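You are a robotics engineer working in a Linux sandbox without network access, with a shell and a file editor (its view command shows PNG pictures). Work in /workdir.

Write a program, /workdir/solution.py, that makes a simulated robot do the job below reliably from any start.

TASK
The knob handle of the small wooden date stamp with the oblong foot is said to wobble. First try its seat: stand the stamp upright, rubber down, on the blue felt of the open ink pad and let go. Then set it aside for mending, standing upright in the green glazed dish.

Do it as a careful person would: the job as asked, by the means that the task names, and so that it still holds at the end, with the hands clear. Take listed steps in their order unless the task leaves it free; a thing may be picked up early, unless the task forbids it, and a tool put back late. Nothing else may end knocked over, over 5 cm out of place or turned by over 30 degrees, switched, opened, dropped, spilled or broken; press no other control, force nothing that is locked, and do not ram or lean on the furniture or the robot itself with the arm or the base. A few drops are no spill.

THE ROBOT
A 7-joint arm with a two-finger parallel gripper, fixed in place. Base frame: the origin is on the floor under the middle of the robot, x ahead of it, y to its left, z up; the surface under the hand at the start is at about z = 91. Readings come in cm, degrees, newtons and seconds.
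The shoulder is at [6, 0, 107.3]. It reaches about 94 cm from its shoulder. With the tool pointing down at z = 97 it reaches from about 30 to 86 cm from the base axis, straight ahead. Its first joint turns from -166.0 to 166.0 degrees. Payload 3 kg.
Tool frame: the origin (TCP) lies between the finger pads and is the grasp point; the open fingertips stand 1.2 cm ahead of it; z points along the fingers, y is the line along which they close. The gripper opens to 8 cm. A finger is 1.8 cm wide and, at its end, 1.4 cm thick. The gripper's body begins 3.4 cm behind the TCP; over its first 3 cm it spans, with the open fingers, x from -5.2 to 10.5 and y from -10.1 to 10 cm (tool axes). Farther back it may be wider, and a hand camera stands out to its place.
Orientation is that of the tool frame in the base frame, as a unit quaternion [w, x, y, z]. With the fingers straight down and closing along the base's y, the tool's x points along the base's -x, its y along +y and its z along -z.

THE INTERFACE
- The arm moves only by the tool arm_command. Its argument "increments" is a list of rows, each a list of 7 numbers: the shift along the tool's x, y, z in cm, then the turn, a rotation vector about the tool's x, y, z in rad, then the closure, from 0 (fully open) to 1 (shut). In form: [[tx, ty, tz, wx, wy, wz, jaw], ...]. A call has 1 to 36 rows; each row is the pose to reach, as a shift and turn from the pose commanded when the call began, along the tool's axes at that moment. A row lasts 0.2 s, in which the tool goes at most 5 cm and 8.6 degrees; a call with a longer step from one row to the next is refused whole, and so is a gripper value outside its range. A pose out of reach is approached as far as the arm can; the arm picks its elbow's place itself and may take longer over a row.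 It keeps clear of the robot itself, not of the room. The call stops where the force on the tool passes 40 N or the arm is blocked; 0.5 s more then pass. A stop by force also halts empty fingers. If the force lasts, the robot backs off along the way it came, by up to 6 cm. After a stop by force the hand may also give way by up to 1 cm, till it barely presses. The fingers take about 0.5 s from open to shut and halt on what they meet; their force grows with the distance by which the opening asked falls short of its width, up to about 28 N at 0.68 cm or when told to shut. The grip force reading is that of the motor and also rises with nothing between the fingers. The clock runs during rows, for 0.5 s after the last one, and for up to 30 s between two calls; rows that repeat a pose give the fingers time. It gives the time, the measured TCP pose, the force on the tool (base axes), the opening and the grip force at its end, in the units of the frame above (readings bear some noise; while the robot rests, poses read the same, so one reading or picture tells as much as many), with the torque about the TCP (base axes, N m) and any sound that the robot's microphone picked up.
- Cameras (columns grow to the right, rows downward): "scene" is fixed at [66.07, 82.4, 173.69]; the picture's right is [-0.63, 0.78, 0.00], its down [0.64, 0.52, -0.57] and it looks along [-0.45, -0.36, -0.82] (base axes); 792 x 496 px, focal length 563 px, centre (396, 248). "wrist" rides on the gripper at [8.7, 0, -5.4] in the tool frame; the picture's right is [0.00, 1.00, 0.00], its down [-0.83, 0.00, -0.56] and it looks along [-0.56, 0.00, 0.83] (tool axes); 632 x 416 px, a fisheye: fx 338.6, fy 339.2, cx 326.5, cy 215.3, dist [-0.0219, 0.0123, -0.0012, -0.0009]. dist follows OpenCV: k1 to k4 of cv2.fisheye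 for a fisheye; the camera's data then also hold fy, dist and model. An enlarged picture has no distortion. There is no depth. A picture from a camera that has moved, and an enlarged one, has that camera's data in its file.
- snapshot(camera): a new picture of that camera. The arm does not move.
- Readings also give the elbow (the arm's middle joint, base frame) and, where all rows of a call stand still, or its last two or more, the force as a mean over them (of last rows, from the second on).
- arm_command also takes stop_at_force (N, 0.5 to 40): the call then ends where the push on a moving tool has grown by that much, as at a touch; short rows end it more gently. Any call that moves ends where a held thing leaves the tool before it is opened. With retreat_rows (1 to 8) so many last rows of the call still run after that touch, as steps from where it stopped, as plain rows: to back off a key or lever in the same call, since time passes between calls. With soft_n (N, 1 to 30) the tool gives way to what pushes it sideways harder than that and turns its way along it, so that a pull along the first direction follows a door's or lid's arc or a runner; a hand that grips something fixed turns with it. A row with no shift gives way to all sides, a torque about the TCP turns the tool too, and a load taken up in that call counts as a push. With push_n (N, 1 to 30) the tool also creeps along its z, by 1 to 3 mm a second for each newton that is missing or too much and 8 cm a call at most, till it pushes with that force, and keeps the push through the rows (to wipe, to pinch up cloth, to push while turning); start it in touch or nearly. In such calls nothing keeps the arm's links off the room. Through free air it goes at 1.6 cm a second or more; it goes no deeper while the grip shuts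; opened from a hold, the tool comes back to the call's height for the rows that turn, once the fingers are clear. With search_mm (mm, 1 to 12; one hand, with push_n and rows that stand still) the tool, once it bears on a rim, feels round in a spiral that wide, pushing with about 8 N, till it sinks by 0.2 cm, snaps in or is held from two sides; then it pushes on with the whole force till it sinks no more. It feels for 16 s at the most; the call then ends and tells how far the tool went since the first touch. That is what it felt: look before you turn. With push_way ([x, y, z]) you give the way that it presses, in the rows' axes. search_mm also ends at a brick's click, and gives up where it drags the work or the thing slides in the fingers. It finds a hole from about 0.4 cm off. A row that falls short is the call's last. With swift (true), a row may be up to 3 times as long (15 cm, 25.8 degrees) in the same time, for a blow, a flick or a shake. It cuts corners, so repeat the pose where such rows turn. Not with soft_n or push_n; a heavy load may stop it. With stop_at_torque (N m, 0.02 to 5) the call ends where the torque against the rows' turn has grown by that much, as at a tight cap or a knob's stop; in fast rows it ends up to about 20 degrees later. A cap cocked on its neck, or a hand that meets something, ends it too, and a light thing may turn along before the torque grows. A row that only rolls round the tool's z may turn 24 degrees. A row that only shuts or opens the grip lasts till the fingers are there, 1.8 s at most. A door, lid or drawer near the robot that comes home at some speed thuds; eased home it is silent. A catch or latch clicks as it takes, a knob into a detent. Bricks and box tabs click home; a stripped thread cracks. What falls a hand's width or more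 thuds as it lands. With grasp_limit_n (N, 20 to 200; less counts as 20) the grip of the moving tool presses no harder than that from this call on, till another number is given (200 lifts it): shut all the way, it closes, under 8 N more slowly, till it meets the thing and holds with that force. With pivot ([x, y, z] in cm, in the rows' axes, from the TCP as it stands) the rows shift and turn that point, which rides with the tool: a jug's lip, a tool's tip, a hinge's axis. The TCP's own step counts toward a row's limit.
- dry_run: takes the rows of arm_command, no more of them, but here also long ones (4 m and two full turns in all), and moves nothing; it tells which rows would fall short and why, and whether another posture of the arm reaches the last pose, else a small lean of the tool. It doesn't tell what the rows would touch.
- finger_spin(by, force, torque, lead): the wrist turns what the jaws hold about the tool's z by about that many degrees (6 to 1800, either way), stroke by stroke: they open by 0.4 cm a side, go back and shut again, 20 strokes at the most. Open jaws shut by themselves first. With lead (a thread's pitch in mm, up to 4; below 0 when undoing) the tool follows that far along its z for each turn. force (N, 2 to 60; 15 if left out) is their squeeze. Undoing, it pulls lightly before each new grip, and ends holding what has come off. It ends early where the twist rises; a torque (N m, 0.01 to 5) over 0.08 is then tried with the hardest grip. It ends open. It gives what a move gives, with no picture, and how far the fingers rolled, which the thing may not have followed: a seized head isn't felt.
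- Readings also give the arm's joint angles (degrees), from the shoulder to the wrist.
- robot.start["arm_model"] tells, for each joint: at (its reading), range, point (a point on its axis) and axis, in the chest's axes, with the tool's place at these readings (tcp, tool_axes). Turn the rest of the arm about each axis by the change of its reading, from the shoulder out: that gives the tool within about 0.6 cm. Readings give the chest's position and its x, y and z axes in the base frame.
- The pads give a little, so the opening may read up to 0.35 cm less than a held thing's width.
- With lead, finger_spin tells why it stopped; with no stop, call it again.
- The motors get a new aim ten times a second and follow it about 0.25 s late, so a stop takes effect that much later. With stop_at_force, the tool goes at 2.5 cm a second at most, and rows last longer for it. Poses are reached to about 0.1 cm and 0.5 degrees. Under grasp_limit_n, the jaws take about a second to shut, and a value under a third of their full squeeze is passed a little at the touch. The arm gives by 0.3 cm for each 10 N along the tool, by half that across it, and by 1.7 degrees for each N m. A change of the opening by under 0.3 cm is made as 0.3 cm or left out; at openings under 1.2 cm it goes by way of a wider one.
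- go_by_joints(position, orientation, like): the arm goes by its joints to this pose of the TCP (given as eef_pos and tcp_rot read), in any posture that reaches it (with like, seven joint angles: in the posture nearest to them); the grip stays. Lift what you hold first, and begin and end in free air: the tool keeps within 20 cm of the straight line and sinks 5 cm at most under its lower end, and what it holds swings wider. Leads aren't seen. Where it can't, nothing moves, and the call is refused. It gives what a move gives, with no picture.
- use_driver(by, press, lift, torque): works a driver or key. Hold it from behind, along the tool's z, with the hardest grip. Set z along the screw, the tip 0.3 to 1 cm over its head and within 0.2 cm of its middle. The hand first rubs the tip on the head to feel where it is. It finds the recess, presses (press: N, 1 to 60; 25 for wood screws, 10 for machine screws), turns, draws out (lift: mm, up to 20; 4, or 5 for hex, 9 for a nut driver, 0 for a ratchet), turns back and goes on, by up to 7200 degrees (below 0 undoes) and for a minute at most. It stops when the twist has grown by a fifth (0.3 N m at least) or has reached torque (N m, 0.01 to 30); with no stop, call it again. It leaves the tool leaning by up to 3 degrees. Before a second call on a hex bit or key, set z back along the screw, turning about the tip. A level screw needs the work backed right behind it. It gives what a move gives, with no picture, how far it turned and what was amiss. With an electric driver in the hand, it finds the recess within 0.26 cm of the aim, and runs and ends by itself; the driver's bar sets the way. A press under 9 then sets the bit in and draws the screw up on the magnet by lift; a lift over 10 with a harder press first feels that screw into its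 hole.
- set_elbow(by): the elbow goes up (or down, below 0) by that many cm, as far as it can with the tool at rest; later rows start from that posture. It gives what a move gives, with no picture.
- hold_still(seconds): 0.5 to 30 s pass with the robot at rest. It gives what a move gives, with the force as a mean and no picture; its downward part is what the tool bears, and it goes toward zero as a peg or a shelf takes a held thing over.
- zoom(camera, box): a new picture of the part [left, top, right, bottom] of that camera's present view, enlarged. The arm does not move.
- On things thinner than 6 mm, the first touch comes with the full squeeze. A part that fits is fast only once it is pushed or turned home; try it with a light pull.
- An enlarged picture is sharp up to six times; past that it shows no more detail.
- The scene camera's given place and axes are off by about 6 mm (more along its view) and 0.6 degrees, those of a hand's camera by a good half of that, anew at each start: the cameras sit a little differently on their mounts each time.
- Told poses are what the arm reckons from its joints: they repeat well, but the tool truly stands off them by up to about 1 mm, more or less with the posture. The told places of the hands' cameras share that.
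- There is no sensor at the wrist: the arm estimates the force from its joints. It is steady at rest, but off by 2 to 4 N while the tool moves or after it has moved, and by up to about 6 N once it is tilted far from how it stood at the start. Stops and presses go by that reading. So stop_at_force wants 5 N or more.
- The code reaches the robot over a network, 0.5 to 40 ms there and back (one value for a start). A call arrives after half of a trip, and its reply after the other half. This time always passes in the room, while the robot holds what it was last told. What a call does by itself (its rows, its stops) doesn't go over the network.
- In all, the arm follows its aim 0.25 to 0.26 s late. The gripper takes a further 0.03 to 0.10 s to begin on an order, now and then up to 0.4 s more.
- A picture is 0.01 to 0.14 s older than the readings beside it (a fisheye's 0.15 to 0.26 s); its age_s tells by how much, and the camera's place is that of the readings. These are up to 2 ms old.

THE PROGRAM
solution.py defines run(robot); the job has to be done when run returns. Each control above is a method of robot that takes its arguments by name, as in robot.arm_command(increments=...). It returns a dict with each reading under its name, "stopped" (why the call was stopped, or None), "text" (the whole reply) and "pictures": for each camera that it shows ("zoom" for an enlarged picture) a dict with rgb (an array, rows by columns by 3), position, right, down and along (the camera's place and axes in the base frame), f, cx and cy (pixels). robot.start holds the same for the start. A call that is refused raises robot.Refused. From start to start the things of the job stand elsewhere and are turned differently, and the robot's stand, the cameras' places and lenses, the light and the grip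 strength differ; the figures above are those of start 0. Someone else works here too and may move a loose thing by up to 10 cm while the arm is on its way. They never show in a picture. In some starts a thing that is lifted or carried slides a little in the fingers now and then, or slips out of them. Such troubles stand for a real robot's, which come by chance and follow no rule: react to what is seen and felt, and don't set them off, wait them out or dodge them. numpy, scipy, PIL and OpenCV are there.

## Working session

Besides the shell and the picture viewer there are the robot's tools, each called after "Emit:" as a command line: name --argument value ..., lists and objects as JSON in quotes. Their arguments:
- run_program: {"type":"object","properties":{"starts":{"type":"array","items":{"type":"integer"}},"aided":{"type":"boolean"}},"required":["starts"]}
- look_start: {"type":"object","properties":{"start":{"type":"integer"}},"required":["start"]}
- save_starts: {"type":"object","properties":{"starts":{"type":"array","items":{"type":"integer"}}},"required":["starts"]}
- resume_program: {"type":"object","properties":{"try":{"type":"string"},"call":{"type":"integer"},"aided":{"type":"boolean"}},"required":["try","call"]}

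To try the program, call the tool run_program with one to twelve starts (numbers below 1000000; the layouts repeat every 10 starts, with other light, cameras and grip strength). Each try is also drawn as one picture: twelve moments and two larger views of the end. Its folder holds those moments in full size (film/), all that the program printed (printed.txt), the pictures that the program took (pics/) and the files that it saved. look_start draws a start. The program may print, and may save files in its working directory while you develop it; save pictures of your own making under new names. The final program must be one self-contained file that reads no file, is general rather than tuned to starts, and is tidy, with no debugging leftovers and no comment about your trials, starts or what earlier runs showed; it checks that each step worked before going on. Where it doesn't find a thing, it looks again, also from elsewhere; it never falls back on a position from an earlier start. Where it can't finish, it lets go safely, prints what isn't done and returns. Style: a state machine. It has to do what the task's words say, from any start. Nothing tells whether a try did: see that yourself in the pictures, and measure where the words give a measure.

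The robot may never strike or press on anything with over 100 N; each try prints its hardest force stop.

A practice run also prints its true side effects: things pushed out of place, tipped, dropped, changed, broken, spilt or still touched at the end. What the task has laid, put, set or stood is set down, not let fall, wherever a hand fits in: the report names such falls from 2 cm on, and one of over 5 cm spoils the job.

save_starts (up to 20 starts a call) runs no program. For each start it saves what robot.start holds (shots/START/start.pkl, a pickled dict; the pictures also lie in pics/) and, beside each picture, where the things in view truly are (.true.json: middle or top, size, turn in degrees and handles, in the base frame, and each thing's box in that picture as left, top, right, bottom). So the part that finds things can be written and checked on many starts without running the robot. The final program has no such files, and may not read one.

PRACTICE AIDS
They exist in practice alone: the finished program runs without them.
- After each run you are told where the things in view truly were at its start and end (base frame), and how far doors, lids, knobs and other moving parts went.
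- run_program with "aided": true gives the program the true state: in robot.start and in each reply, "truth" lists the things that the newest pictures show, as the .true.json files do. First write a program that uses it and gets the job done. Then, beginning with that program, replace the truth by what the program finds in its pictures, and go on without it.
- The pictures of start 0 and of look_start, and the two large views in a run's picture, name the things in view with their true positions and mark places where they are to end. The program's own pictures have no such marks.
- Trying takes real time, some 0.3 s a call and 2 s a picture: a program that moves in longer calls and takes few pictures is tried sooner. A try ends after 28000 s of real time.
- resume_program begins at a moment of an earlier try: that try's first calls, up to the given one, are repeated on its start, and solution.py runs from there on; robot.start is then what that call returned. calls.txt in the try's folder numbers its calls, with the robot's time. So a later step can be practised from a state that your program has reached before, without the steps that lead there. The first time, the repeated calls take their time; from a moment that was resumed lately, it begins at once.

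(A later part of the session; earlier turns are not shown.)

```bash
cd /workdir && cat mk.sh && cat dev/p0_head.py && cat dev/p2_hand.py
```

```text
#!/bin/bash
cd /workdir; cat dev/p0_head.py dev/p1_vision.py dev/p2_hand.py dev/p3_job.py > dev/core.py
cat dev/core.py "$@" > solution.py; python -m py_compile solution.py
"""Stands the date stamp on the felt of the ink pad, lets go, and then stands it in the green dish.

Lengths are in cm and angles in degrees, all in the base frame.
"""
from enum import Enum, auto
from itertools import product
from typing import NamedTuple

import cv2
import numpy as np
from scipy.optimize import least_squares, minimize
from scipy.spatial.transform import Rotation

# The things of the job.
COUNTER = 91.0
FELT_TOP, FELT_HALF = COUNTER + 1.4, np.array([4.8, 2.9])
PAD_TOP, PAD_HALF = COUNTER + 1.6, np.array([5.5, 3.6])  # the case; its open lid lies beside it and is as large
DISH_FLOOR, DISH_RIM, GLAZE_RADIUS = COUNTER + 0.7, COUNTER + 6.2, 10.15
DISH_SECTION = ([5.0, 7.5, 9.3, 10.5, 11.6, 11.7], [0.7, 2.0, 4.0, 6.2, 6.2, 0.0])  # radius, height
REEL_SECTION = [(0, 2.0), (0.35, 2.0), (0.35, 1.6), (2.65, 1.6), (2.65, 2.0), (3.0, 2.0)]  # height, radius
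CLUTTER_TOP = COUNTER + 3.2

# The stamp in its own frame: origin under the rubber, x along the foot, z up the handle.
FOOT_HALF, RUBBER_TOP, FOOT_TOP = np.array([3.0, 1.5]), 0.3, 1.85
HANDLE_SECTION = [(FOOT_TOP, 0.8), (3.4, 0.7), (5.55, 1.42), (6.55, 1.1), (6.95, 0.5)]  # height, radius
KNOB = np.array([0.0, 0.0, 5.5])
MIDDLE = np.array([0.0, 0.0, 2.8])


# ---------------------------------------------------------------- geometry

UP = np.array([0.0, 0.0, 1.0])
FINGERS_DOWN = np.diag([1.0, -1.0, -1.0])


def turn(vector):
    return Rotation.from_rotvec(vector, degrees=True).as_matrix()


def spin(yaw):
    return turn(UP * yaw)


def twist_of(axes):
    return Rotation.from_matrix(axes).as_rotvec(degrees=True)


def angle_between(axes, other):
    return np.linalg.norm(twist_of(axes.T @ other))


def wrap(angle, period=360.0):
    return (angle + period / 2) % period - period / 2


def heading(vector):
    return float(np.degrees(np.arctan2(vector[1], vector[0])))


def unit(vector):
    return vector / np.maximum(np.linalg.norm(vector, axis=-1, keepdims=True), 1e-9)


def apart(a, b):
    """Distance seen from above."""
    return np.linalg.norm((np.asarray(a) - b)[..., :2], axis=-1)


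def tool_axes(yaw, lean=0.0):
    """Fingers down with the camera on the side `yaw`; a lean above 0 lifts the camera's side."""
    return spin(yaw) @ FINGERS_DOWN @ turn([0, lean, 0])


def yaw_and_tilt(axes):
    """Splits a tool orientation into a turn about the vertical and a tilt in the tool's axes."""
    _, _, z, w = Rotation.from_matrix(axes @ FINGERS_DOWN).as_quat()
    yaw = wrap(np.degrees(2 * np.arctan2(z, w)))
    return yaw, twist_of(tool_axes(yaw).T @ axes)


class Pose(NamedTuple):
    place: np.ndarray
    axes: np.ndarray

    @property
    def yaw(self):
        return heading(self.axes[:, 0])

    @property
    def tilt(self):
        return float(np.degrees(np.arccos(np.clip(self.axes[2, 2], -1, 1))))

    def outer(self, points):
        return points @ self.axes.T + self.place

    def inner(self, points):
        return (points - self.place) @ self.axes

    def then(self, other):
        """`other`, which is given in this pose's frame, in the outer frame."""
        return Pose(self.outer(other.place), self.axes @ other.axes)

    def inverse(self):
        return Pose(-self.place @ self.axes, self.axes.T)

    def near(self, other, distance, angle):
        return np.linalg.norm(self.place - other.place) < distance and angle_between(self.axes, other.axes) < angle

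    def raised(self, by):
        return Pose(self.place + UP * by, self.axes)

    def at_least(self, height):
        return self.raised(max(0.0, height - self.place[2]))


# ---------------------------------------------------------------- the arm

OPEN, PALM = 8.0, -3.4                     # the widest gap; where the gripper's body begins on the tool's z
HIGH, LOW = COUNTER + 14.0, COUNTER + 10.0  # tool heights at which a held stamp clears the dish / all else
SWING_HEIGHT = COUNTER + 15.0              # a move by the joints may sink by 5 cm from here
EASY_RADIUS = 58.0                         # the hand can take most poses this far from the shoulder
PALM_POINTS = np.array(list(product((-5.2, -2.5, 0, 2.5, 5, 7.5, 10.5), np.linspace(-10, 10, 9), [PALM])))
WRIST_POINTS = np.array([[0, 0, -7.0], [5, 0, -5], [-5, 0, -5], [0, 5, -5], [0, -5, -5]])


def finger_points(gap):
    """The corners of both fingers in the tool frame."""
    finger = np.array([[x, gap / 2 + y, z] for x in (-0.9, 0.9)
                       for y, z in ((0, 1.2), (1.4, 1.2), (0, PALM), (3.2, -2.0), (4.4, PALM))])
    return np.array([finger, finger * [1, -1, 1]])


class Kinematics:
    """The arm's joints as robot.start describes them; works on many poses at once."""

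    def __init__(self, start):
        model, chest = start["arm_model"], np.array(start["chest position"])
        self.at = np.radians(model["at"])
        self.low, self.high = np.array(model["range"]).T
        self.points = np.array(model["point"]) + chest
        self.axes = np.array(model["axis"])
        self.tcp = np.array(model["tcp"]) + chest
        self.tool = Rotation.from_matrix(np.array(model["tool_axes"]).T).as_matrix()
        self.shoulder, elbow, wrist = self.points[[1, 3, 5]]
        self.span = np.linalg.norm(elbow - self.shoulder) + np.linalg.norm(wrist - elbow)

    def forward(self, q):
        rot, shift = np.tile(np.eye(3), (len(q), 1, 1)), np.zeros((len(q), 3))
        points, axes = [], []
        for i, (point, axis) in enumerate(zip(self.points, self.axes)):
            points.append(rot @ point + shift)
            axes.append(rot @ axis)
            rot = rot @ Rotation.from_rotvec(np.outer(q[:, i] - self.at[i], axis)).as_matrix()
            shift = points[-1] - rot @ point
        return rot @ self.tcp + shift, rot @ self.tool, np.stack(points, 1), np.stack(axes, 1)

    def solve(self, places, orientations, rolls):
        """Elbow-up joint angles with the last joint near `rolls`; also the wrist's place and success."""
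        out = places - self.shoulder
        q = np.radians(np.tile([0.0, 15, 0, 95, 0, 65, 0], (len(places), 1)))
        q[:, 0], q[:, 6] = np.arctan2(out[:, 1], out[:, 0]), np.radians(rolls)
        for step in range(40):
            tcp, tool, points, axes = self.forward(q)
            twist = Rotation.from_matrix(orientations @ tool.transpose(0, 2, 1)).as_rotvec()
            error = np.concatenate([(places - tcp) / 40, twist, -q[:, 2:3] * 0.05 * (step < 32)], 1)
            jac = np.zeros((len(q), 7, 7))
            jac[:, :3] = np.cross(axes, tcp[:, None] - points).transpose(0, 2, 1) / 40
            jac[:, 3:6] = axes.transpose(0, 2, 1)
            jac[:, 6, 2] = 0.05 * (step < 32)
            normal = jac.transpose(0, 2, 1) @ jac + 1e-3 * np.eye(7)
            move = np.linalg.solve(normal, jac.transpose(0, 2, 1) @ error[..., None])[..., 0]
            q += move / np.maximum(1, np.abs(move).max(1, keepdims=True) / 0.25)
            q[:, 3] = np.maximum(q[:, 3], np.radians(30))
        return np.degrees(q), points[:, 5], np.linalg.norm(error, axis=1) < 0.004


class Hand:
    """Moves the tool along poses in the base frame and keeps the latest readings."""

    def __init__(self, robot):
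        self.robot = robot
        self.arm = Kinematics(robot.start)
        self.jaw = 0.0
        self.note(robot.start)

    def note(self, reply):
        w, x, y, z = reply["tcp_rot"]
        self.pose = Pose(np.array(reply["eef_pos"]), Rotation.from_quat([x, y, z, w]).as_matrix())
        self.gap, self.joints, self.stopped = reply["finger_gap"], reply["joint angles"], reply["stopped"]

    @property
    def laden(self):
        return self.jaw == 1 and self.gap > 0.8

    def fingers(self):
        return self.pose.outer(finger_points(self.gap))

    def rows(self, poses):
        """The poses as rows from the present one; turns run on past half a circle."""
        rows, last = [], np.zeros(3)
        for pose in poses:
            local = self.pose.inverse().then(pose)
            twist = np.radians(twist_of(local.axes))
            last = min(twist, twist - 2 * np.pi * unit(twist), key=lambda v: np.linalg.norm(v - last))
            rows.append([*local.place.tolist(), *last.tolist(), self.jaw])
        return rows

    def reaches(self, poses):
        try:
            return "would fall short" not in self.robot.dry_run(increments=self.rows(poses))
        except self.robot.Refused:
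            return False

    def follow(self, poses, step=3.0, **options):
        """Runs through the poses, `step` cm a row; tells whether the tool arrived without a stop."""
        if all(self.pose.near(pose, 0.15, 0.5) for pose in poses):
            return True
        fine, last = [], self.pose
        for pose in poses:
            shift, twist = pose.place - last.place, twist_of(last.axes.T @ pose.axes)
            count = int(max(np.linalg.norm(shift) / step, np.linalg.norm(twist) / 7)) + 1
            fine += [Pose(last.place + shift * s, last.axes @ turn(twist * s))
                     for s in np.arange(1, count + 1) / count]
            last = pose
        for first in range(0, len(fine), 24):
            part = fine[first:first + 24]
            try:
                self.note(self.robot.arm_command(increments=self.rows(part), **options))
            except self.robot.Refused:
                return False
            if self.stopped or not self.pose.near(part[-1], 0.7, 3):
                return False
        return True

    def set_gap(self, gap):
        if self.jaw != 1 - gap / OPEN:
            self.jaw = 1 - gap / OPEN
            self.note(self.robot.arm_command(increments=self.rows([self.pose] * 2)))

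    def wait(self, seconds):
        self.note(self.robot.hold_still(seconds=seconds))

    def rise(self, height=HIGH):
        return self.follow([self.pose.at_least(height)], step=2.0)

    def lower_to_touch(self, pose):
        """Creeps down onto the support expected at `pose`; tells whether it was felt there."""
        for force in (5, 6, 7):
            before = self.pose.place[2]
            self.follow([pose.raised(-0.9)], step=0.12, stop_at_force=force)
            height = self.pose.place[2] - pose.place[2]
            if not self.stopped or not self.laden:
                return False
            if height < 0.3 or before - self.pose.place[2] < 0.15:
                return height < 0.9
        return False

    def bearing(self, place):
        return heading(place - self.arm.shoulder)

    def roll_at(self, pose, near=-45.0):
        """How far the wrist is wound up: 0 with the camera toward the robot, -180 with it away."""
        return near + wrap(self.bearing(pose.place) + 180 - yaw_and_tilt(pose.axes)[0] - near)

    @property
    def roll(self):
        return self.roll_at(self.pose, self.joints[6])

    def straight_way(self, end, height):
        """Up to `height`, across in a line while turning the way that the wrist can, and down to `end`."""
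        yaw, tilt = yaw_and_tilt(self.pose.axes)
        end_yaw, end_tilt = yaw_and_tilt(end.axes)
        sweep = wrap(self.bearing(end.place) - self.bearing(self.pose.place)) + self.roll - self.roll_at(end)
        sweep += wrap(end_yaw - yaw - sweep)
        first, last = self.pose.at_least(height), end.at_least(height)
        return [Pose(first.place + share * (last.place - first.place),
                     tool_axes(yaw + share * sweep) @ turn(tilt + share * (end_tilt - tilt)))
                for share in np.linspace(0, 1, int(abs(sweep) / 30) + 4)] + [end]

    def staging(self, pose):
        """A pose turned like this one, high and near enough to begin or end a move by the joints."""
        lowest = min(pose.outer(PALM_POINTS)[:, 2].min(), pose.place[2] - (7.0 if self.laden else 1.5))
        outward = (pose.place - self.arm.shoulder) * [1, 1, 0]
        inward = -unit(outward) * max(0.0, np.linalg.norm(outward) - 72)
        return Pose(pose.place + inward + UP * max(0.0, SWING_HEIGHT - lowest), pose.axes)

    def swing(self, end, height):
        """Goes to a pose by the joints, which also brings the elbow back up; tells whether the tool arrived."""
        start, finish = self.staging(self.pose), self.staging(end)
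        joints, _, solved = self.arm.solve(finish.place[None], finish.axes[None], [self.roll_at(finish)])
        if not (solved[0] and self.follow([self.pose.at_least(height), start])):
            return False
        x, y, z, w = Rotation.from_matrix(finish.axes).as_quat().tolist()
        try:
            self.note(self.robot.go_by_joints(position=finish.place.tolist(), orientation=[w, x, y, z],
                                              like=joints[0].tolist()))
        except self.robot.Refused:
            return False
        return not self.stopped and self.follow([end.at_least(height), end])

    def travel(self, end, height=HIGH):
        """Goes to a pose: straight with a load or for a small turn, else by the joints. Tells whether it arrived."""
        if self.laden or (angle_between(self.pose.axes, end.axes) < 35 and abs(self.joints[2]) < 20):
            way = self.straight_way(end, height)
            if self.reaches(way):
                return self.follow(way)
        return self.swing(end, height)

    def strain(self, poses, ground, gap, margin=0.0):
        """How awkward each tool pose is; infinite where it is out of reach or the hand meets the `ground`."""
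        places, axes = np.array([p.place for p in poses]), np.array([p.axes for p in poses])
        joints, wrist, solved = self.arm.solve(places, axes, [self.roll_at(p) for p in poses])
        room = np.minimum(joints - self.arm.low, self.arm.high - joints).min(1)
        slack = self.arm.span - np.linalg.norm(wrist - self.arm.shoulder, axis=1)
        body, tips = [places[:, None] + points @ axes.transpose(0, 2, 1)
                      for points in (PALM_POINTS, finger_points(gap).reshape(-1, 3))]
        body_clear, tips_clear = [(points[..., 2] - ground(points)).min(1)
                                  for points in (np.hstack([body, wrist[:, None] + WRIST_POINTS]), tips)]
        cost = (0.5 * np.maximum(0, 30 - room) + 4 * np.maximum(0, 3 - slack) ** 2
                + 0.1 * np.maximum(0, np.abs(joints[:, 4]) - 40) + 10 * np.maximum(0, 1.5 - body_clear))
        fits = (room > 6 + 8 * margin) & (slack > 0.2 + margin / 2) & (body_clear > margin) & (tips_clear > 0.1)
        return np.where(solved & fits, cost, np.inf)
```

```bash
cd /workdir && cat dev/p3_job.py
```

```text
# ---------------------------------------------------------------- ways to hold and to place the stamp

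STANDING = 8.0       # tilt up to which the stamp counts as upright
FAIR_MATCH, GOOD_MATCH = 0.62, 0.78
LEANS = (0, 12, 20, 28, 35, 42, 48, 54)
# Which way is up in the stamp's frame as it is let go on the counter, each with a cost. Tipped a
# little it rocks onto its rubber; laid flat it has to be taken once more.
UPS = [(UP, 0)] + [(turn(np.multiply(tip, side)) @ UP, cost) for side in (1, -1) for tip, cost in (
    ([13, 0, 0], 6), ([0, 14, 0], 4), ([0, 27, 0], 14), ([91, 0, 0], 100), ([0, 113, 0], 100))]


class Hold(NamedTuple):
    tool: Pose
    width: float
    gap: float
    cost: float


def knob_hold(stamp, yaw, lean, short=0.0):
    axes = tool_axes(yaw, lean)
    return Hold(Pose(stamp.outer(KNOB) - short * axes[:, 2], axes), 2.7, OPEN, abs(lean) + 10 * short)


def standing_holds(stamp):
    return [knob_hold(stamp, yaw, lean, short) for yaw in range(0, 360, 10) for lean in LEANS
            for short in (0, 0.4)[:1 + (lean > 20)]]


def foot_holds(stamp):
    """By the upper edge of a lying stamp's foot: across its sides, or between rubber and wood."""
    level = int(abs(stamp.axes[2, 1]) < abs(stamp.axes[2, 0]))
    upward = stamp.axes[:, 1 - level] * np.sign(stamp.axes[2, 1 - level])
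    edge = stamp.outer(UP * (FOOT_TOP + RUBBER_TOP / 2) / 2) + upward * FOOT_HALF[1 - level]
    grips = [(edge, stamp.axes[:, level], 2 * FOOT_HALF[level], 10)]
    grips += [(edge + end * stamp.axes[:, 0], stamp.axes[:, 2], FOOT_TOP, 25) for end in ((0,) if level else (-2.3, 2.3))]
    holds = []
    for (place, across, width, cost), side, lean, cant, depth in product(
            grips, (1, -1), (-12, 0, 12, 24, 36, 46), (0, -12, 12), (0.8, 0.3, -0.1)):
        down = unit(across * across[2] - UP)
        axes = np.column_stack([np.cross(across * side, down), across * side, down]) @ turn([cant, 0, 0]) @ turn([0, lean, 0])
        holds.append(Hold(Pose(place - upward * depth, axes), width, min(OPEN, width + 2.8),
                          cost + 0.3 * abs(lean) + 2 * abs(cant) - 5 * depth))
    return holds


def fallen_holds(stamp):
    """By the knob, leaning along the handle so that the hand can tip the stamp up; or by the foot."""
    along = heading(stamp.axes[:, 2])
    yaws = range(0, 360, 30) if stamp.tilt < 35 else along + np.array([0, 180, 15, -15, 165, 195])
    holds = [knob_hold(stamp, yaw, lean, short)._replace(
        gap=5.5, cost=0.1 * abs(lean) + 10 * short + abs(wrap(yaw - along, 180)) * (stamp.tilt >= 35))
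        for yaw in yaws for lean in (-15, 0, 12, 24, 32, 38, 43) for short in (0, 0.25, 0.5)]
    holds += foot_holds(stamp) if stamp.tilt > 50 else []
    return [hold for hold in holds if hold.tool.inner(stamp.outer(STAMP_HULL))[:, 2].min() > PALM + 0.3]


def resting(axes, spot):
    """The stamp, turned like `axes`, touching the counter with its middle over `spot`."""
    place = np.array([*(spot - axes @ MIDDLE)[:2], COUNTER - (STAMP_HULL @ axes[2]).min()])
    return Pose(place, axes)


# ---------------------------------------------------------------- the job

class State(Enum):
    SURVEY = auto()
    INSPECT = auto()
    PICK = auto()
    CARRY = auto()
    SET_DOWN = auto()
    SLIPPED = auto()
    DONE = auto()
    GIVE_UP = auto()


class Job:
    """The state machine. Each state is a method that returns the next state."""

    FINDERS = {"felt": find_felt, "dish": find_dish}

    def __init__(self, robot):
        self.robot, self.hand = robot, Hand(robot)
        self.lens = self.hand.pose.inverse().then(View(robot.start["pictures"]["wrist"]).told)
        self.mount = None                          # the hand camera's correction, once measured
        self.places = {"felt": None, "dish": None}
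        self.lid = np.zeros(3)                     # the direction from the felt to the pad's lid, once seen
        self.from_afar = {}                        # where the scene camera last saw them
        self.seen_close = set()
        self.others = []                           # wooden things other than the stamp
        self.leads, self.rejected = [], []         # where the stamp may be, and where it was not
        self.lookouts = self.round_of_lookouts()
        self.stamp = self.home = None
        self.held = None                           # the stamp in the tool frame
        self.held_axes = None                      # its axes as planned with; small slides leave them
        self.hold_point = KNOB                     # where the fingers are on the stamp
        self.failed_holds, self.failed_goals = [], set()
        self.release_gap = OPEN
        self.goal = None                           # "felt", "dish" or "counter"
        self.put = None                            # the tool's pose for letting go
        self.released_on = None
        self.seat_tried = False
        self.attempts = 0
        self.trouble = "too many attempts"

    def run(self):
        state = State.SURVEY
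        for _ in range(150):
            if state in (State.DONE, State.GIVE_UP):
                break
            state = getattr(self, state.name.lower())()
        if state is State.DONE:
            print("Done: the stamp stood free on the felt and now stands in the dish.")
        else:
            self.give_up()

    # ---- looking

    def round_of_lookouts(self):
        return [self.hand.arm.shoulder * [1, 1, 0] + spin(bearing) @ [radius, 0, COUNTER]
                for radius, bearings in ((58, (50, 85, 15, -20)), (78, (0, 25, 50, 75, 100)))
                for bearing in bearings]

    def scene_view(self):
        """A picture from the fixed camera; shifts the felt and the dish if it shows them moved."""
        view = View(self.robot.snapshot(camera="scene")["pictures"]["scene"])
        for name, finder in self.FINDERS.items():
            found, before = finder(view), self.from_afar.get(name)
            if found is None:
                continue
            self.from_afar[name] = found
            known = self.places[name]
            if known is None or (apart(found.place, known.place) > 5 if before is None
                                 else apart(found.place, before.place) > 2):
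                self.places[name] = found
                self.seen_close.discard(name)
        return view

    def wrist_view(self):
        picture = self.robot.snapshot(camera="wrist")["pictures"]["wrist"]
        view = View(picture) if self.mount is None else View(picture, self.mount)
        view.hide(*self.hand.fingers())
        return view

    def measure(self, view, name):
        """Takes the felt's or the dish's place from a near view; tells whether it showed there."""
        found = self.FINDERS[name](view)
        if found is None or apart(found.place, view.camera.place) > 1.2 * (view.camera.place[2] - found.place[2]):
            return False
        if self.places[name] is not None and apart(found.place, self.places[name].place) > 5:
            self.from_afar.pop(name, None)
        self.places[name] = found
        self.seen_close.add(name)
        lid = find_lid(view, found) if name == "felt" else None
        self.lid = self.lid if lid is None else lid
        return True

    def look_at(self, place, distance, unlike=()):
        """Aims the hand camera at a place, from another side than the views `unlike`; None if it can't."""
        sight = Pose(self.lens.outer(unit(np.array([0, -0.09, 1])) * distance), np.eye(3))
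        poses, costs = [], []
        for yaw, lean in product(range(0, 360, 15), (-20, 0, 15, 30, 45, 60)):
            pose = Pose(place, tool_axes(yaw, lean)).then(sight.inverse()).at_least(HIGH)
            side = unit(pose.outer(self.lens.place) - place)
            parallax = np.degrees(np.arccos(max([side @ unit(view.camera.place - place) for view in unlike] + [0]) - 1e-6))
            slant = np.degrees(np.arccos(side[2]))
            poses.append(pose)
            costs.append(0.5 * abs(lean) + 0.05 * abs(self.hand.roll_at(pose) - self.hand.roll)
                         + 2 * max(0, slant - 35) + 4 * max(0, 38 - parallax))
        costs += self.hand.strain(poses, self.ground, OPEN)
        for i in np.argsort(costs)[:4]:
            if np.isfinite(costs[i]) and self.hand.travel(poses[i]):
                self.hand.wait(0.5)
                return self.wrist_view()
        return None

    def note_leads(self, view, around, extent):
        """Lists the wooden things in a view, the likeliest to be the stamp first."""
        known = [self.stamp] if self.stamp else [pose for pose in self.places.values() if pose]
        expected = np.mean([pose.place for pose in known or [self.hand.pose]], 0)
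        blobs = [blob for blob in find_wood(view, around, extent)
                 if 25 < apart(blob, self.hand.arm.shoulder) < 98 and -50 < self.hand.bearing(blob) < 125]
        self.others = [other for other in self.others if view.fisheye and apart(other, around) > extent] + blobs
        ranked = [(search_stamp([Patch(view, blob)], blob, keep=1)[1] - 0.003 * apart(blob, expected), blob)
                  for blob in blobs if not any(apart(blob, place) < 4 for place in self.rejected)]
        self.leads += [blob for _, blob in sorted(ranked, key=lambda pair: -pair[0])[:3]]

    def stamp_unmoved(self):
        """Whether a new picture still shows the stamp where it was measured."""
        patch = Patch(self.wrist_view(), self.stamp.outer(MIDDLE))
        seen = fit_stamp([patch], self.stamp, ON_A_LEVEL, 0.6)[0]
        return patch.match(seen) > 0.5 and apart(seen.outer(KNOB), self.stamp.outer(KNOB)) < 0.7

    def measure_held(self, view):
        """Follows the stamp as it slides in the fingers, and hides it in the view."""
        expected = self.hand.pose.then(self.held)
        patch = Patch(view, expected.outer(MIDDLE))

        def unlikeliness(pose):
            change = [pose.outer(self.hold_point) - expected.outer(self.hold_point), twist_of(pose.axes @ expected.axes.T)]
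            return 0.01 * np.linalg.norm(change @ self.hand.pose.axes / [[0.3, 0.15, 0.2], [3, 8, 5]])

        def fit(twist):
            axes = turn(twist) @ expected.axes
            start = Pose(expected.outer(self.hold_point) - axes @ self.hold_point, axes)
            return fit_stamp([patch], start, 0.4 * ANY_WAY, 0.6, self.hold_point, unlikeliness)

        fits = [fit(np.zeros(3))]
        if patch.match(fits[0][0]) < 0.75:
            fits += [fit(axis * angle) for axis in (self.hand.pose.axes[:, 1], expected.axes[:, 2])
                     for angle in (-40, -20, 20, 40)]
        seen = max(fits, key=lambda pair: pair[1])[0]
        if patch.match(seen) > 0.45:
            self.held = self.hand.pose.inverse().then(seen)
        if angle_between(self.held.axes, self.held_axes) > 8:
            self.held_axes = self.held.axes
        view.hide(self.hand.pose.then(self.held).outer(STAMP_OUTLINE))

    # ---- planning

    def ground(self, points):
        """The height of what stands on the counter under the points."""
        height = np.full(points.shape[:-1], COUNTER)
        felt, dish = self.places["felt"], self.places["dish"]
        if felt:
            on_pad = felt.inner(points)[..., :2]
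            lid_side = on_pad[..., 1] * np.sign(self.lid @ felt.axes[:, 1]) > -PAD_HALF[1] - 0.3
            height[lid_side & (np.abs(on_pad) < PAD_HALF * [1, 3] + 0.3).all(-1)] = PAD_TOP
        for other in self.others:
            height[apart(points, other) < 3.2] = CLUTTER_TOP
        if dish:
            height = np.maximum(height, COUNTER + np.interp(apart(points, dish.place), *DISH_SECTION))
        return height

    def free_spots(self):
        """Clear places on the counter, between the pad, the dish and where the stamp first stood."""
        felt, dish = self.places["felt"].place, self.places["dish"].place
        spots = np.array([self.home + a * (felt - self.home) + b * (dish - self.home)
                          for a, b in product(np.arange(0, 0.8, 0.08), repeat=2) if a + b < 1])
        cost = (3 * np.maximum(0, 25 - apart(spots, dish)) + 3 * np.maximum(0, 18 - apart(spots, felt))
                + 0.4 * np.abs(apart(spots, self.hand.arm.shoulder) - EASY_RADIUS)
                + 0.2 * apart(spots, self.stamp.place))
        for other in self.others:
            cost += 6 * np.maximum(0, 11 - apart(spots, other))
        chosen = []
        for i in np.argsort(cost):
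            if len(chosen) < 3 and all(apart(spots[i], spot) > 5 for spot, _ in chosen):
                chosen.append((spots[i], cost[i]))
        return chosen

    def targets(self, stamp):
        """The poses in which the stamp may be let go at the present goal, each with a cost."""
        if self.goal == "felt":
            felt = self.places["felt"]
            return [(Pose(felt.place, spin(felt.yaw + half + skew)), abs(skew))
                    for half in (0, 180) for skew in (0, -6, 6, -12, 12)]
        if self.goal == "dish":
            return [(Pose(self.places["dish"].place, spin(stamp.yaw + yaw)), 0) for yaw in range(0, 360, 10)]
        targets, flat, spots = [], [], self.free_spots()
        for up, cost in UPS:
            tip = Rotation.align_vectors(UP, stamp.axes @ up)[0]
            lying = up[2] < 0.5
            if np.degrees(tip.magnitude()) < (45 if lying else stamp.tilt + 1):
                (flat if lying else targets).extend(
                    (resting(spin(yaw) @ tip.as_matrix() @ stamp.axes, spot), cost + spot_cost)
                    for yaw in range(0, 360, 20) for spot, spot_cost in spots)
        if flat:
            next_holds = [knob_hold(pose, heading(pose.axes[:, 2]) + 180, 40, 0.6).tool for pose, _ in flat]
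            strains = self.hand.strain(next_holds, self.ground, 5.5)
            targets += [(pose, cost + 2 * strain) for (pose, cost), strain in zip(flat, strains) if strain < np.inf]
        return targets

    def visit_strain(self, poses, gap, margin=0.0):
        """The strain of coming down on each pose from above."""
        both = self.hand.strain(poses + [pose.at_least(HIGH) for pose in poses], self.ground, gap, margin)
        return both.reshape(2, -1).max(0)

    def best_put(self, held, targets, roll, gap, margin, favoured=None):
        """The cheapest tool pose that brings a stamp held so to one of the targets, and its cost."""
        poses = [pose.then(held.inverse()) for pose, _ in targets]
        costs = self.visit_strain(poses, gap, margin) + [
            cost + 0.04 * abs(self.hand.roll_at(pose) - roll) - 8 * bool(favoured and pose.near(favoured, 2, 4))
            for pose, (_, cost) in zip(poses, targets)]
        return poses[costs.argmin()], costs.min()

    def best_hold(self):
        """The hold that is easiest both here and at the goal, or None."""
        holds = standing_holds(self.stamp) if self.stamp.tilt < STANDING else fallen_holds(self.stamp)
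        targets = self.targets(self.stamp)
        if not holds or not targets:
            return None
        costs = np.array([hold.cost + 0.02 * abs(self.hand.roll_at(hold.tool) - self.hand.roll) for hold in holds])
        for gap in {hold.gap for hold in holds}:
            group = [i for i, hold in enumerate(holds) if hold.gap == gap]
            costs[group] += self.visit_strain([holds[i].tool for i in group], gap)
        for failed in self.failed_holds:
            costs += [60 * hold.tool.near(failed, 1.5, 25) for hold in holds]
        best, least, cheapest = None, np.inf, min(cost for _, cost in targets)
        for i in np.argsort(costs):
            if costs[i] + cheapest + 3 >= least:
                break
            hold = holds[i]
            held = hold.tool.inverse().then(self.stamp)
            total = costs[i] + self.best_put(held, targets, self.hand.roll_at(hold.tool), hold.gap, 0.0)[1]
            if total < least:
                best, least = hold, total
        return best

    def carry_height(self, start, end):
        """Just above the low things where the way stays well off the dish, else above the dish."""
        way = np.linspace(start, end, 20)
        return LOW if self.goal == "felt" and apart(way, self.places["dish"].place).min() > 21 else HIGH

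    def stands_on(self, name):
        """Whether the stamp stands upright, its whole foot on the felt or on the dish's floor."""
        support = self.places[name]
        foot = support.inner(self.stamp.outer(STAMP_HULL[-4:]))
        inside = np.abs(foot[:, :2]) < FELT_HALF + 0.15 if name == "felt" else np.hypot(*foot.T[:2]) < 5.5
        return self.stamp.tilt < STANDING and inside.all() and abs(foot[:, 2].mean()) < 0.8

    # ---- the states

    def survey(self):
        """Finds the felt, the dish and what may be the stamp; looks from elsewhere for what is missing."""
        self.hand.rise()
        self.hand.set_gap(OPEN)
        scene = self.scene_view()
        if not self.leads:
            self.note_leads(scene, self.hand.arm.shoulder, 100)
        for name in ("dish", "felt"):
            if self.places[name] and name not in self.seen_close:
                view = self.look_at(self.places[name].place, 32)
                if view and not self.measure(view, name):
                    self.places[name] = None
        if self.leads and all(self.places.values()):
            return State.INSPECT
        if not self.lookouts:
            self.trouble = "not found: " + ", ".join(
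                [name for name, pose in self.places.items() if pose is None] + ["stamp"] * (not self.leads))
            return State.GIVE_UP
        lookout = self.lookouts.pop(0)
        if len(self.lookouts) % 4 == 0:
            self.rejected = []
        view = self.look_at(lookout, 38)
        if view:
            for name in self.FINDERS:
                self.measure(view, name)
            if not self.leads:
                self.note_leads(view, lookout, 24)
        return State.SURVEY

    def inspect(self):
        """Measures the likeliest lead from several sides and checks where the stamp was last let go."""
        self.hand.rise()
        self.hand.set_gap(OPEN)
        lead, stamp = self.leads.pop(0), None
        sights = self.first_sight(lead)
        while sights and len(sights) < 4 and self.add_sight(sights):
            patches = [Patch(view, blob) for view, blob in sights]
            stamp, match = search_stamp(patches, self.crossing(sights), keep=4 * len(sights))
            if is_reel(patches, stamp) or match < FAIR_MATCH - 0.2:
                match = 0
                break
            if match > GOOD_MATCH and (stamp.tilt < STANDING or len(sights) > 2):
                break
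        if stamp is None or match < FAIR_MATCH:
            self.rejected.append(sights[0][1] if sights else lead)
            return State.INSPECT if self.leads else State.SURVEY
        if stamp.tilt < STANDING:
            stamp = Pose(stamp.outer(KNOB) - KNOB, spin(stamp.yaw))
        self.stamp, self.leads, self.rejected = stamp, [], []
        self.home = stamp.place if self.home is None else self.home
        self.lookouts = self.round_of_lookouts()
        for view, _ in sights:
            view.hide(stamp.outer(STAMP_OUTLINE))
            for name in self.FINDERS:
                self.measure(view, name)
        self.others = [other for other in self.others if apart(other, lead) > 14 and apart(other, stamp.place) > 14]
        self.others += find_wood(sights[-1][0], stamp.place, 15)

        released_on, self.released_on = self.released_on, None
        if released_on in self.FINDERS and self.stands_on(released_on):
            if released_on == "dish":
                return State.DONE
            self.seat_tried = True
        return State.PICK

    def first_sight(self, place):
        """A near view of the wooden thing nearest to a place, with the thing's middle; in a list, empty if none."""
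        for _ in range(3):
            view = self.look_at(place, 22)
            blobs = [blob for blob in (find_wood(view, place, 16) if view else [])
                     if not any(apart(blob, other) < 3 for other in self.rejected)]
            if not blobs:
                break
            aim, place = place, min(blobs, key=lambda blob: apart(blob, place))
            if apart(aim, place) < 5:
                return [(view, place)]
        return []

    def add_sight(self, sights):
        """Adds a view of the same thing from a new side; tells whether it showed there."""
        first, place = sights[0]
        view = self.look_at(place, 28 if len(sights) == 1 else 24, [view for view, _ in sights])
        blobs = find_wood(view, place, 14) if view else []
        misses = [np.linalg.norm((self.crossing(sights + [(view, blob)]) - place - UP) * [1, 1, 0.7]) for blob in blobs]
        if not blobs or min(misses) > 3.5:
            return False
        sights.append((view, blobs[np.argmin(misses)]))
        if self.mount is None:
            self.mount = find_mount(first, view, place)
            for view, _ in sights if self.mount else ():
                view.camera = view.told.then(self.mount)
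        return True

    @staticmethod
    def crossing(sights):
        """The point nearest to the lines of sight."""
        rays = [unit(blob - view.camera.place) for view, blob in sights]
        across = [np.eye(3) - np.outer(ray, ray) for ray in rays] + [0.02 * np.eye(3)]
        through = [blob for _, blob in sights] + [sights[0][1]]
        return np.linalg.solve(sum(across), sum(a @ point for a, point in zip(across, through)))

    def look_again(self, place):
        self.leads = [np.array([*place[:2], COUNTER + MIDDLE[2]])]
        return State.INSPECT

    def pick(self):
        """Takes the stamp in a way that suits its next place, and lifts it."""
        hand = self.hand
        self.scene_view()
        self.goal = "counter" if self.stamp.tilt >= STANDING else "dish" if self.seat_tried else "felt"
        if self.goal != "counter" and self.goal not in self.seen_close:
            self.look_again(self.stamp.outer(MIDDLE))
            return State.SURVEY
        hold = self.best_hold()
        if hold is None and self.goal != "counter" and self.goal not in self.failed_goals:
            self.failed_goals.add(self.goal)
            self.goal = "counter"
            hold = self.best_hold()
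        if hold is None:
            self.trouble = "the arm finds no way to take the stamp there"
            return State.GIVE_UP
        hand.set_gap(hold.gap)
        if not hand.travel(hold.tool.at_least(HIGH)):
            self.failed_holds.append(hold.tool)
            return State.PICK
        around_it = (self.stamp_unmoved() and hand.follow([hold.tool.raised(4.0)], step=2.0)
                     and hand.follow([hold.tool], 0.5, stop_at_force=8) and self.stamp_unmoved())
        if around_it:
            hand.set_gap(0)
        if not around_it or abs(hand.gap - hold.width) > 0.5:
            self.failed_holds.append(hold.tool)
            hand.set_gap(hold.gap)
            return self.look_again(self.stamp.outer(MIDDLE))
        self.held, self.release_gap = hand.pose.inverse().then(self.stamp), hold.gap
        self.held_axes = self.held.axes
        self.hold_point = self.stamp.inner(hand.pose.place)
        self.put, self.attempts = None, 0
        hand.rise(self.carry_height(hand.pose.place, self.places["felt"].place))
        return State.CARRY

    def carry(self):
        """Looks at the goal and the held stamp, then moves a stage nearer: over the goal, then just above it."""
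        hand = self.hand
        if not hand.laden:
            return State.SLIPPED
        view = self.wrist_view()
        self.measure_held(view)
        over_goal = self.put is not None and apart(hand.pose.place, self.put.place) < 1
        lowered = over_goal and hand.pose.place[2] < self.put.place[2] + 2.5
        goal_seen = self.goal == "counter" or self.measure(view, self.goal) or lowered
        if not goal_seen:
            self.scene_view()
            view = self.look_at(self.places[self.goal].place, 32) if over_goal else None
            if view:
                self.measure(view, self.goal)
            if not hand.laden:
                return State.SLIPPED
        self.attempts += 1
        held = Pose(self.held.place, self.held_axes)
        targets = self.targets(hand.pose.then(held)) if self.attempts <= 8 else []
        put, cost = self.best_put(held, targets, hand.roll, self.release_gap, -0.4, self.put) if targets else (None, np.inf)
        if cost == np.inf:
            if self.goal == "counter":
                self.trouble = "no place to set the stamp down"
                return State.GIVE_UP
            self.seen_close.discard(self.goal)
            self.goal, self.put, self.attempts = "counter", None, 0
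            return State.CARRY
        self.put = put
        if not goal_seen or apart(hand.pose.place, put.place) > 2 or angle_between(put.axes, hand.pose.axes) > 18:
            height = self.carry_height(hand.pose.place, put.place)
            hand.travel(put.at_least(height), height)
        elif not lowered:
            hand.follow([put.at_least(hand.pose.place[2]), put.raised(2.0)], step=1.5)
        else:
            return State.SET_DOWN
        return State.CARRY

    def set_down(self):
        """Lowers the stamp until its support is felt, lets go and draws the hand back."""
        hand = self.hand
        touched = (hand.follow([self.put.raised(2.0), self.put.raised(1.1)], 0.5, stop_at_force=7)
                   and hand.lower_to_touch(self.put))
        if not touched:
            if hand.laden:
                hand.rise()
            return State.CARRY
        self.stamp = hand.pose.then(self.held)
        hand.set_gap(self.release_gap)
        hand.wait(1.0)
        self.released_on, self.failed_holds = self.goal, []
        return self.look_again(self.stamp.outer(MIDDLE))

    def slipped(self):
        """The fingers are empty: lets the stamp come to rest and looks for it below."""
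        print("The stamp slipped out of the fingers; looking for it.")
        self.stamp, self.failed_holds = self.hand.pose.then(self.held), []
        self.hand.wait(2.0)
        return self.look_again(self.hand.pose.place)

    def give_up(self):
        """Sets a held stamp down on what lies below, clears the hand and tells what is left."""
        hand = self.hand
        if hand.laden:
            hand.follow([hand.pose.raised(COUNTER + 1.5 - hand.pose.place[2])], step=0.4, stop_at_force=6)
            hand.set_gap(self.release_gap)
        hand.rise()
        left = "standing the stamp in the dish"
        print(f"Not done: {left if self.seat_tried else 'trying the seat on the felt, and ' + left} ({self.trouble}).")


def run(robot):
    Job(robot).run()
```

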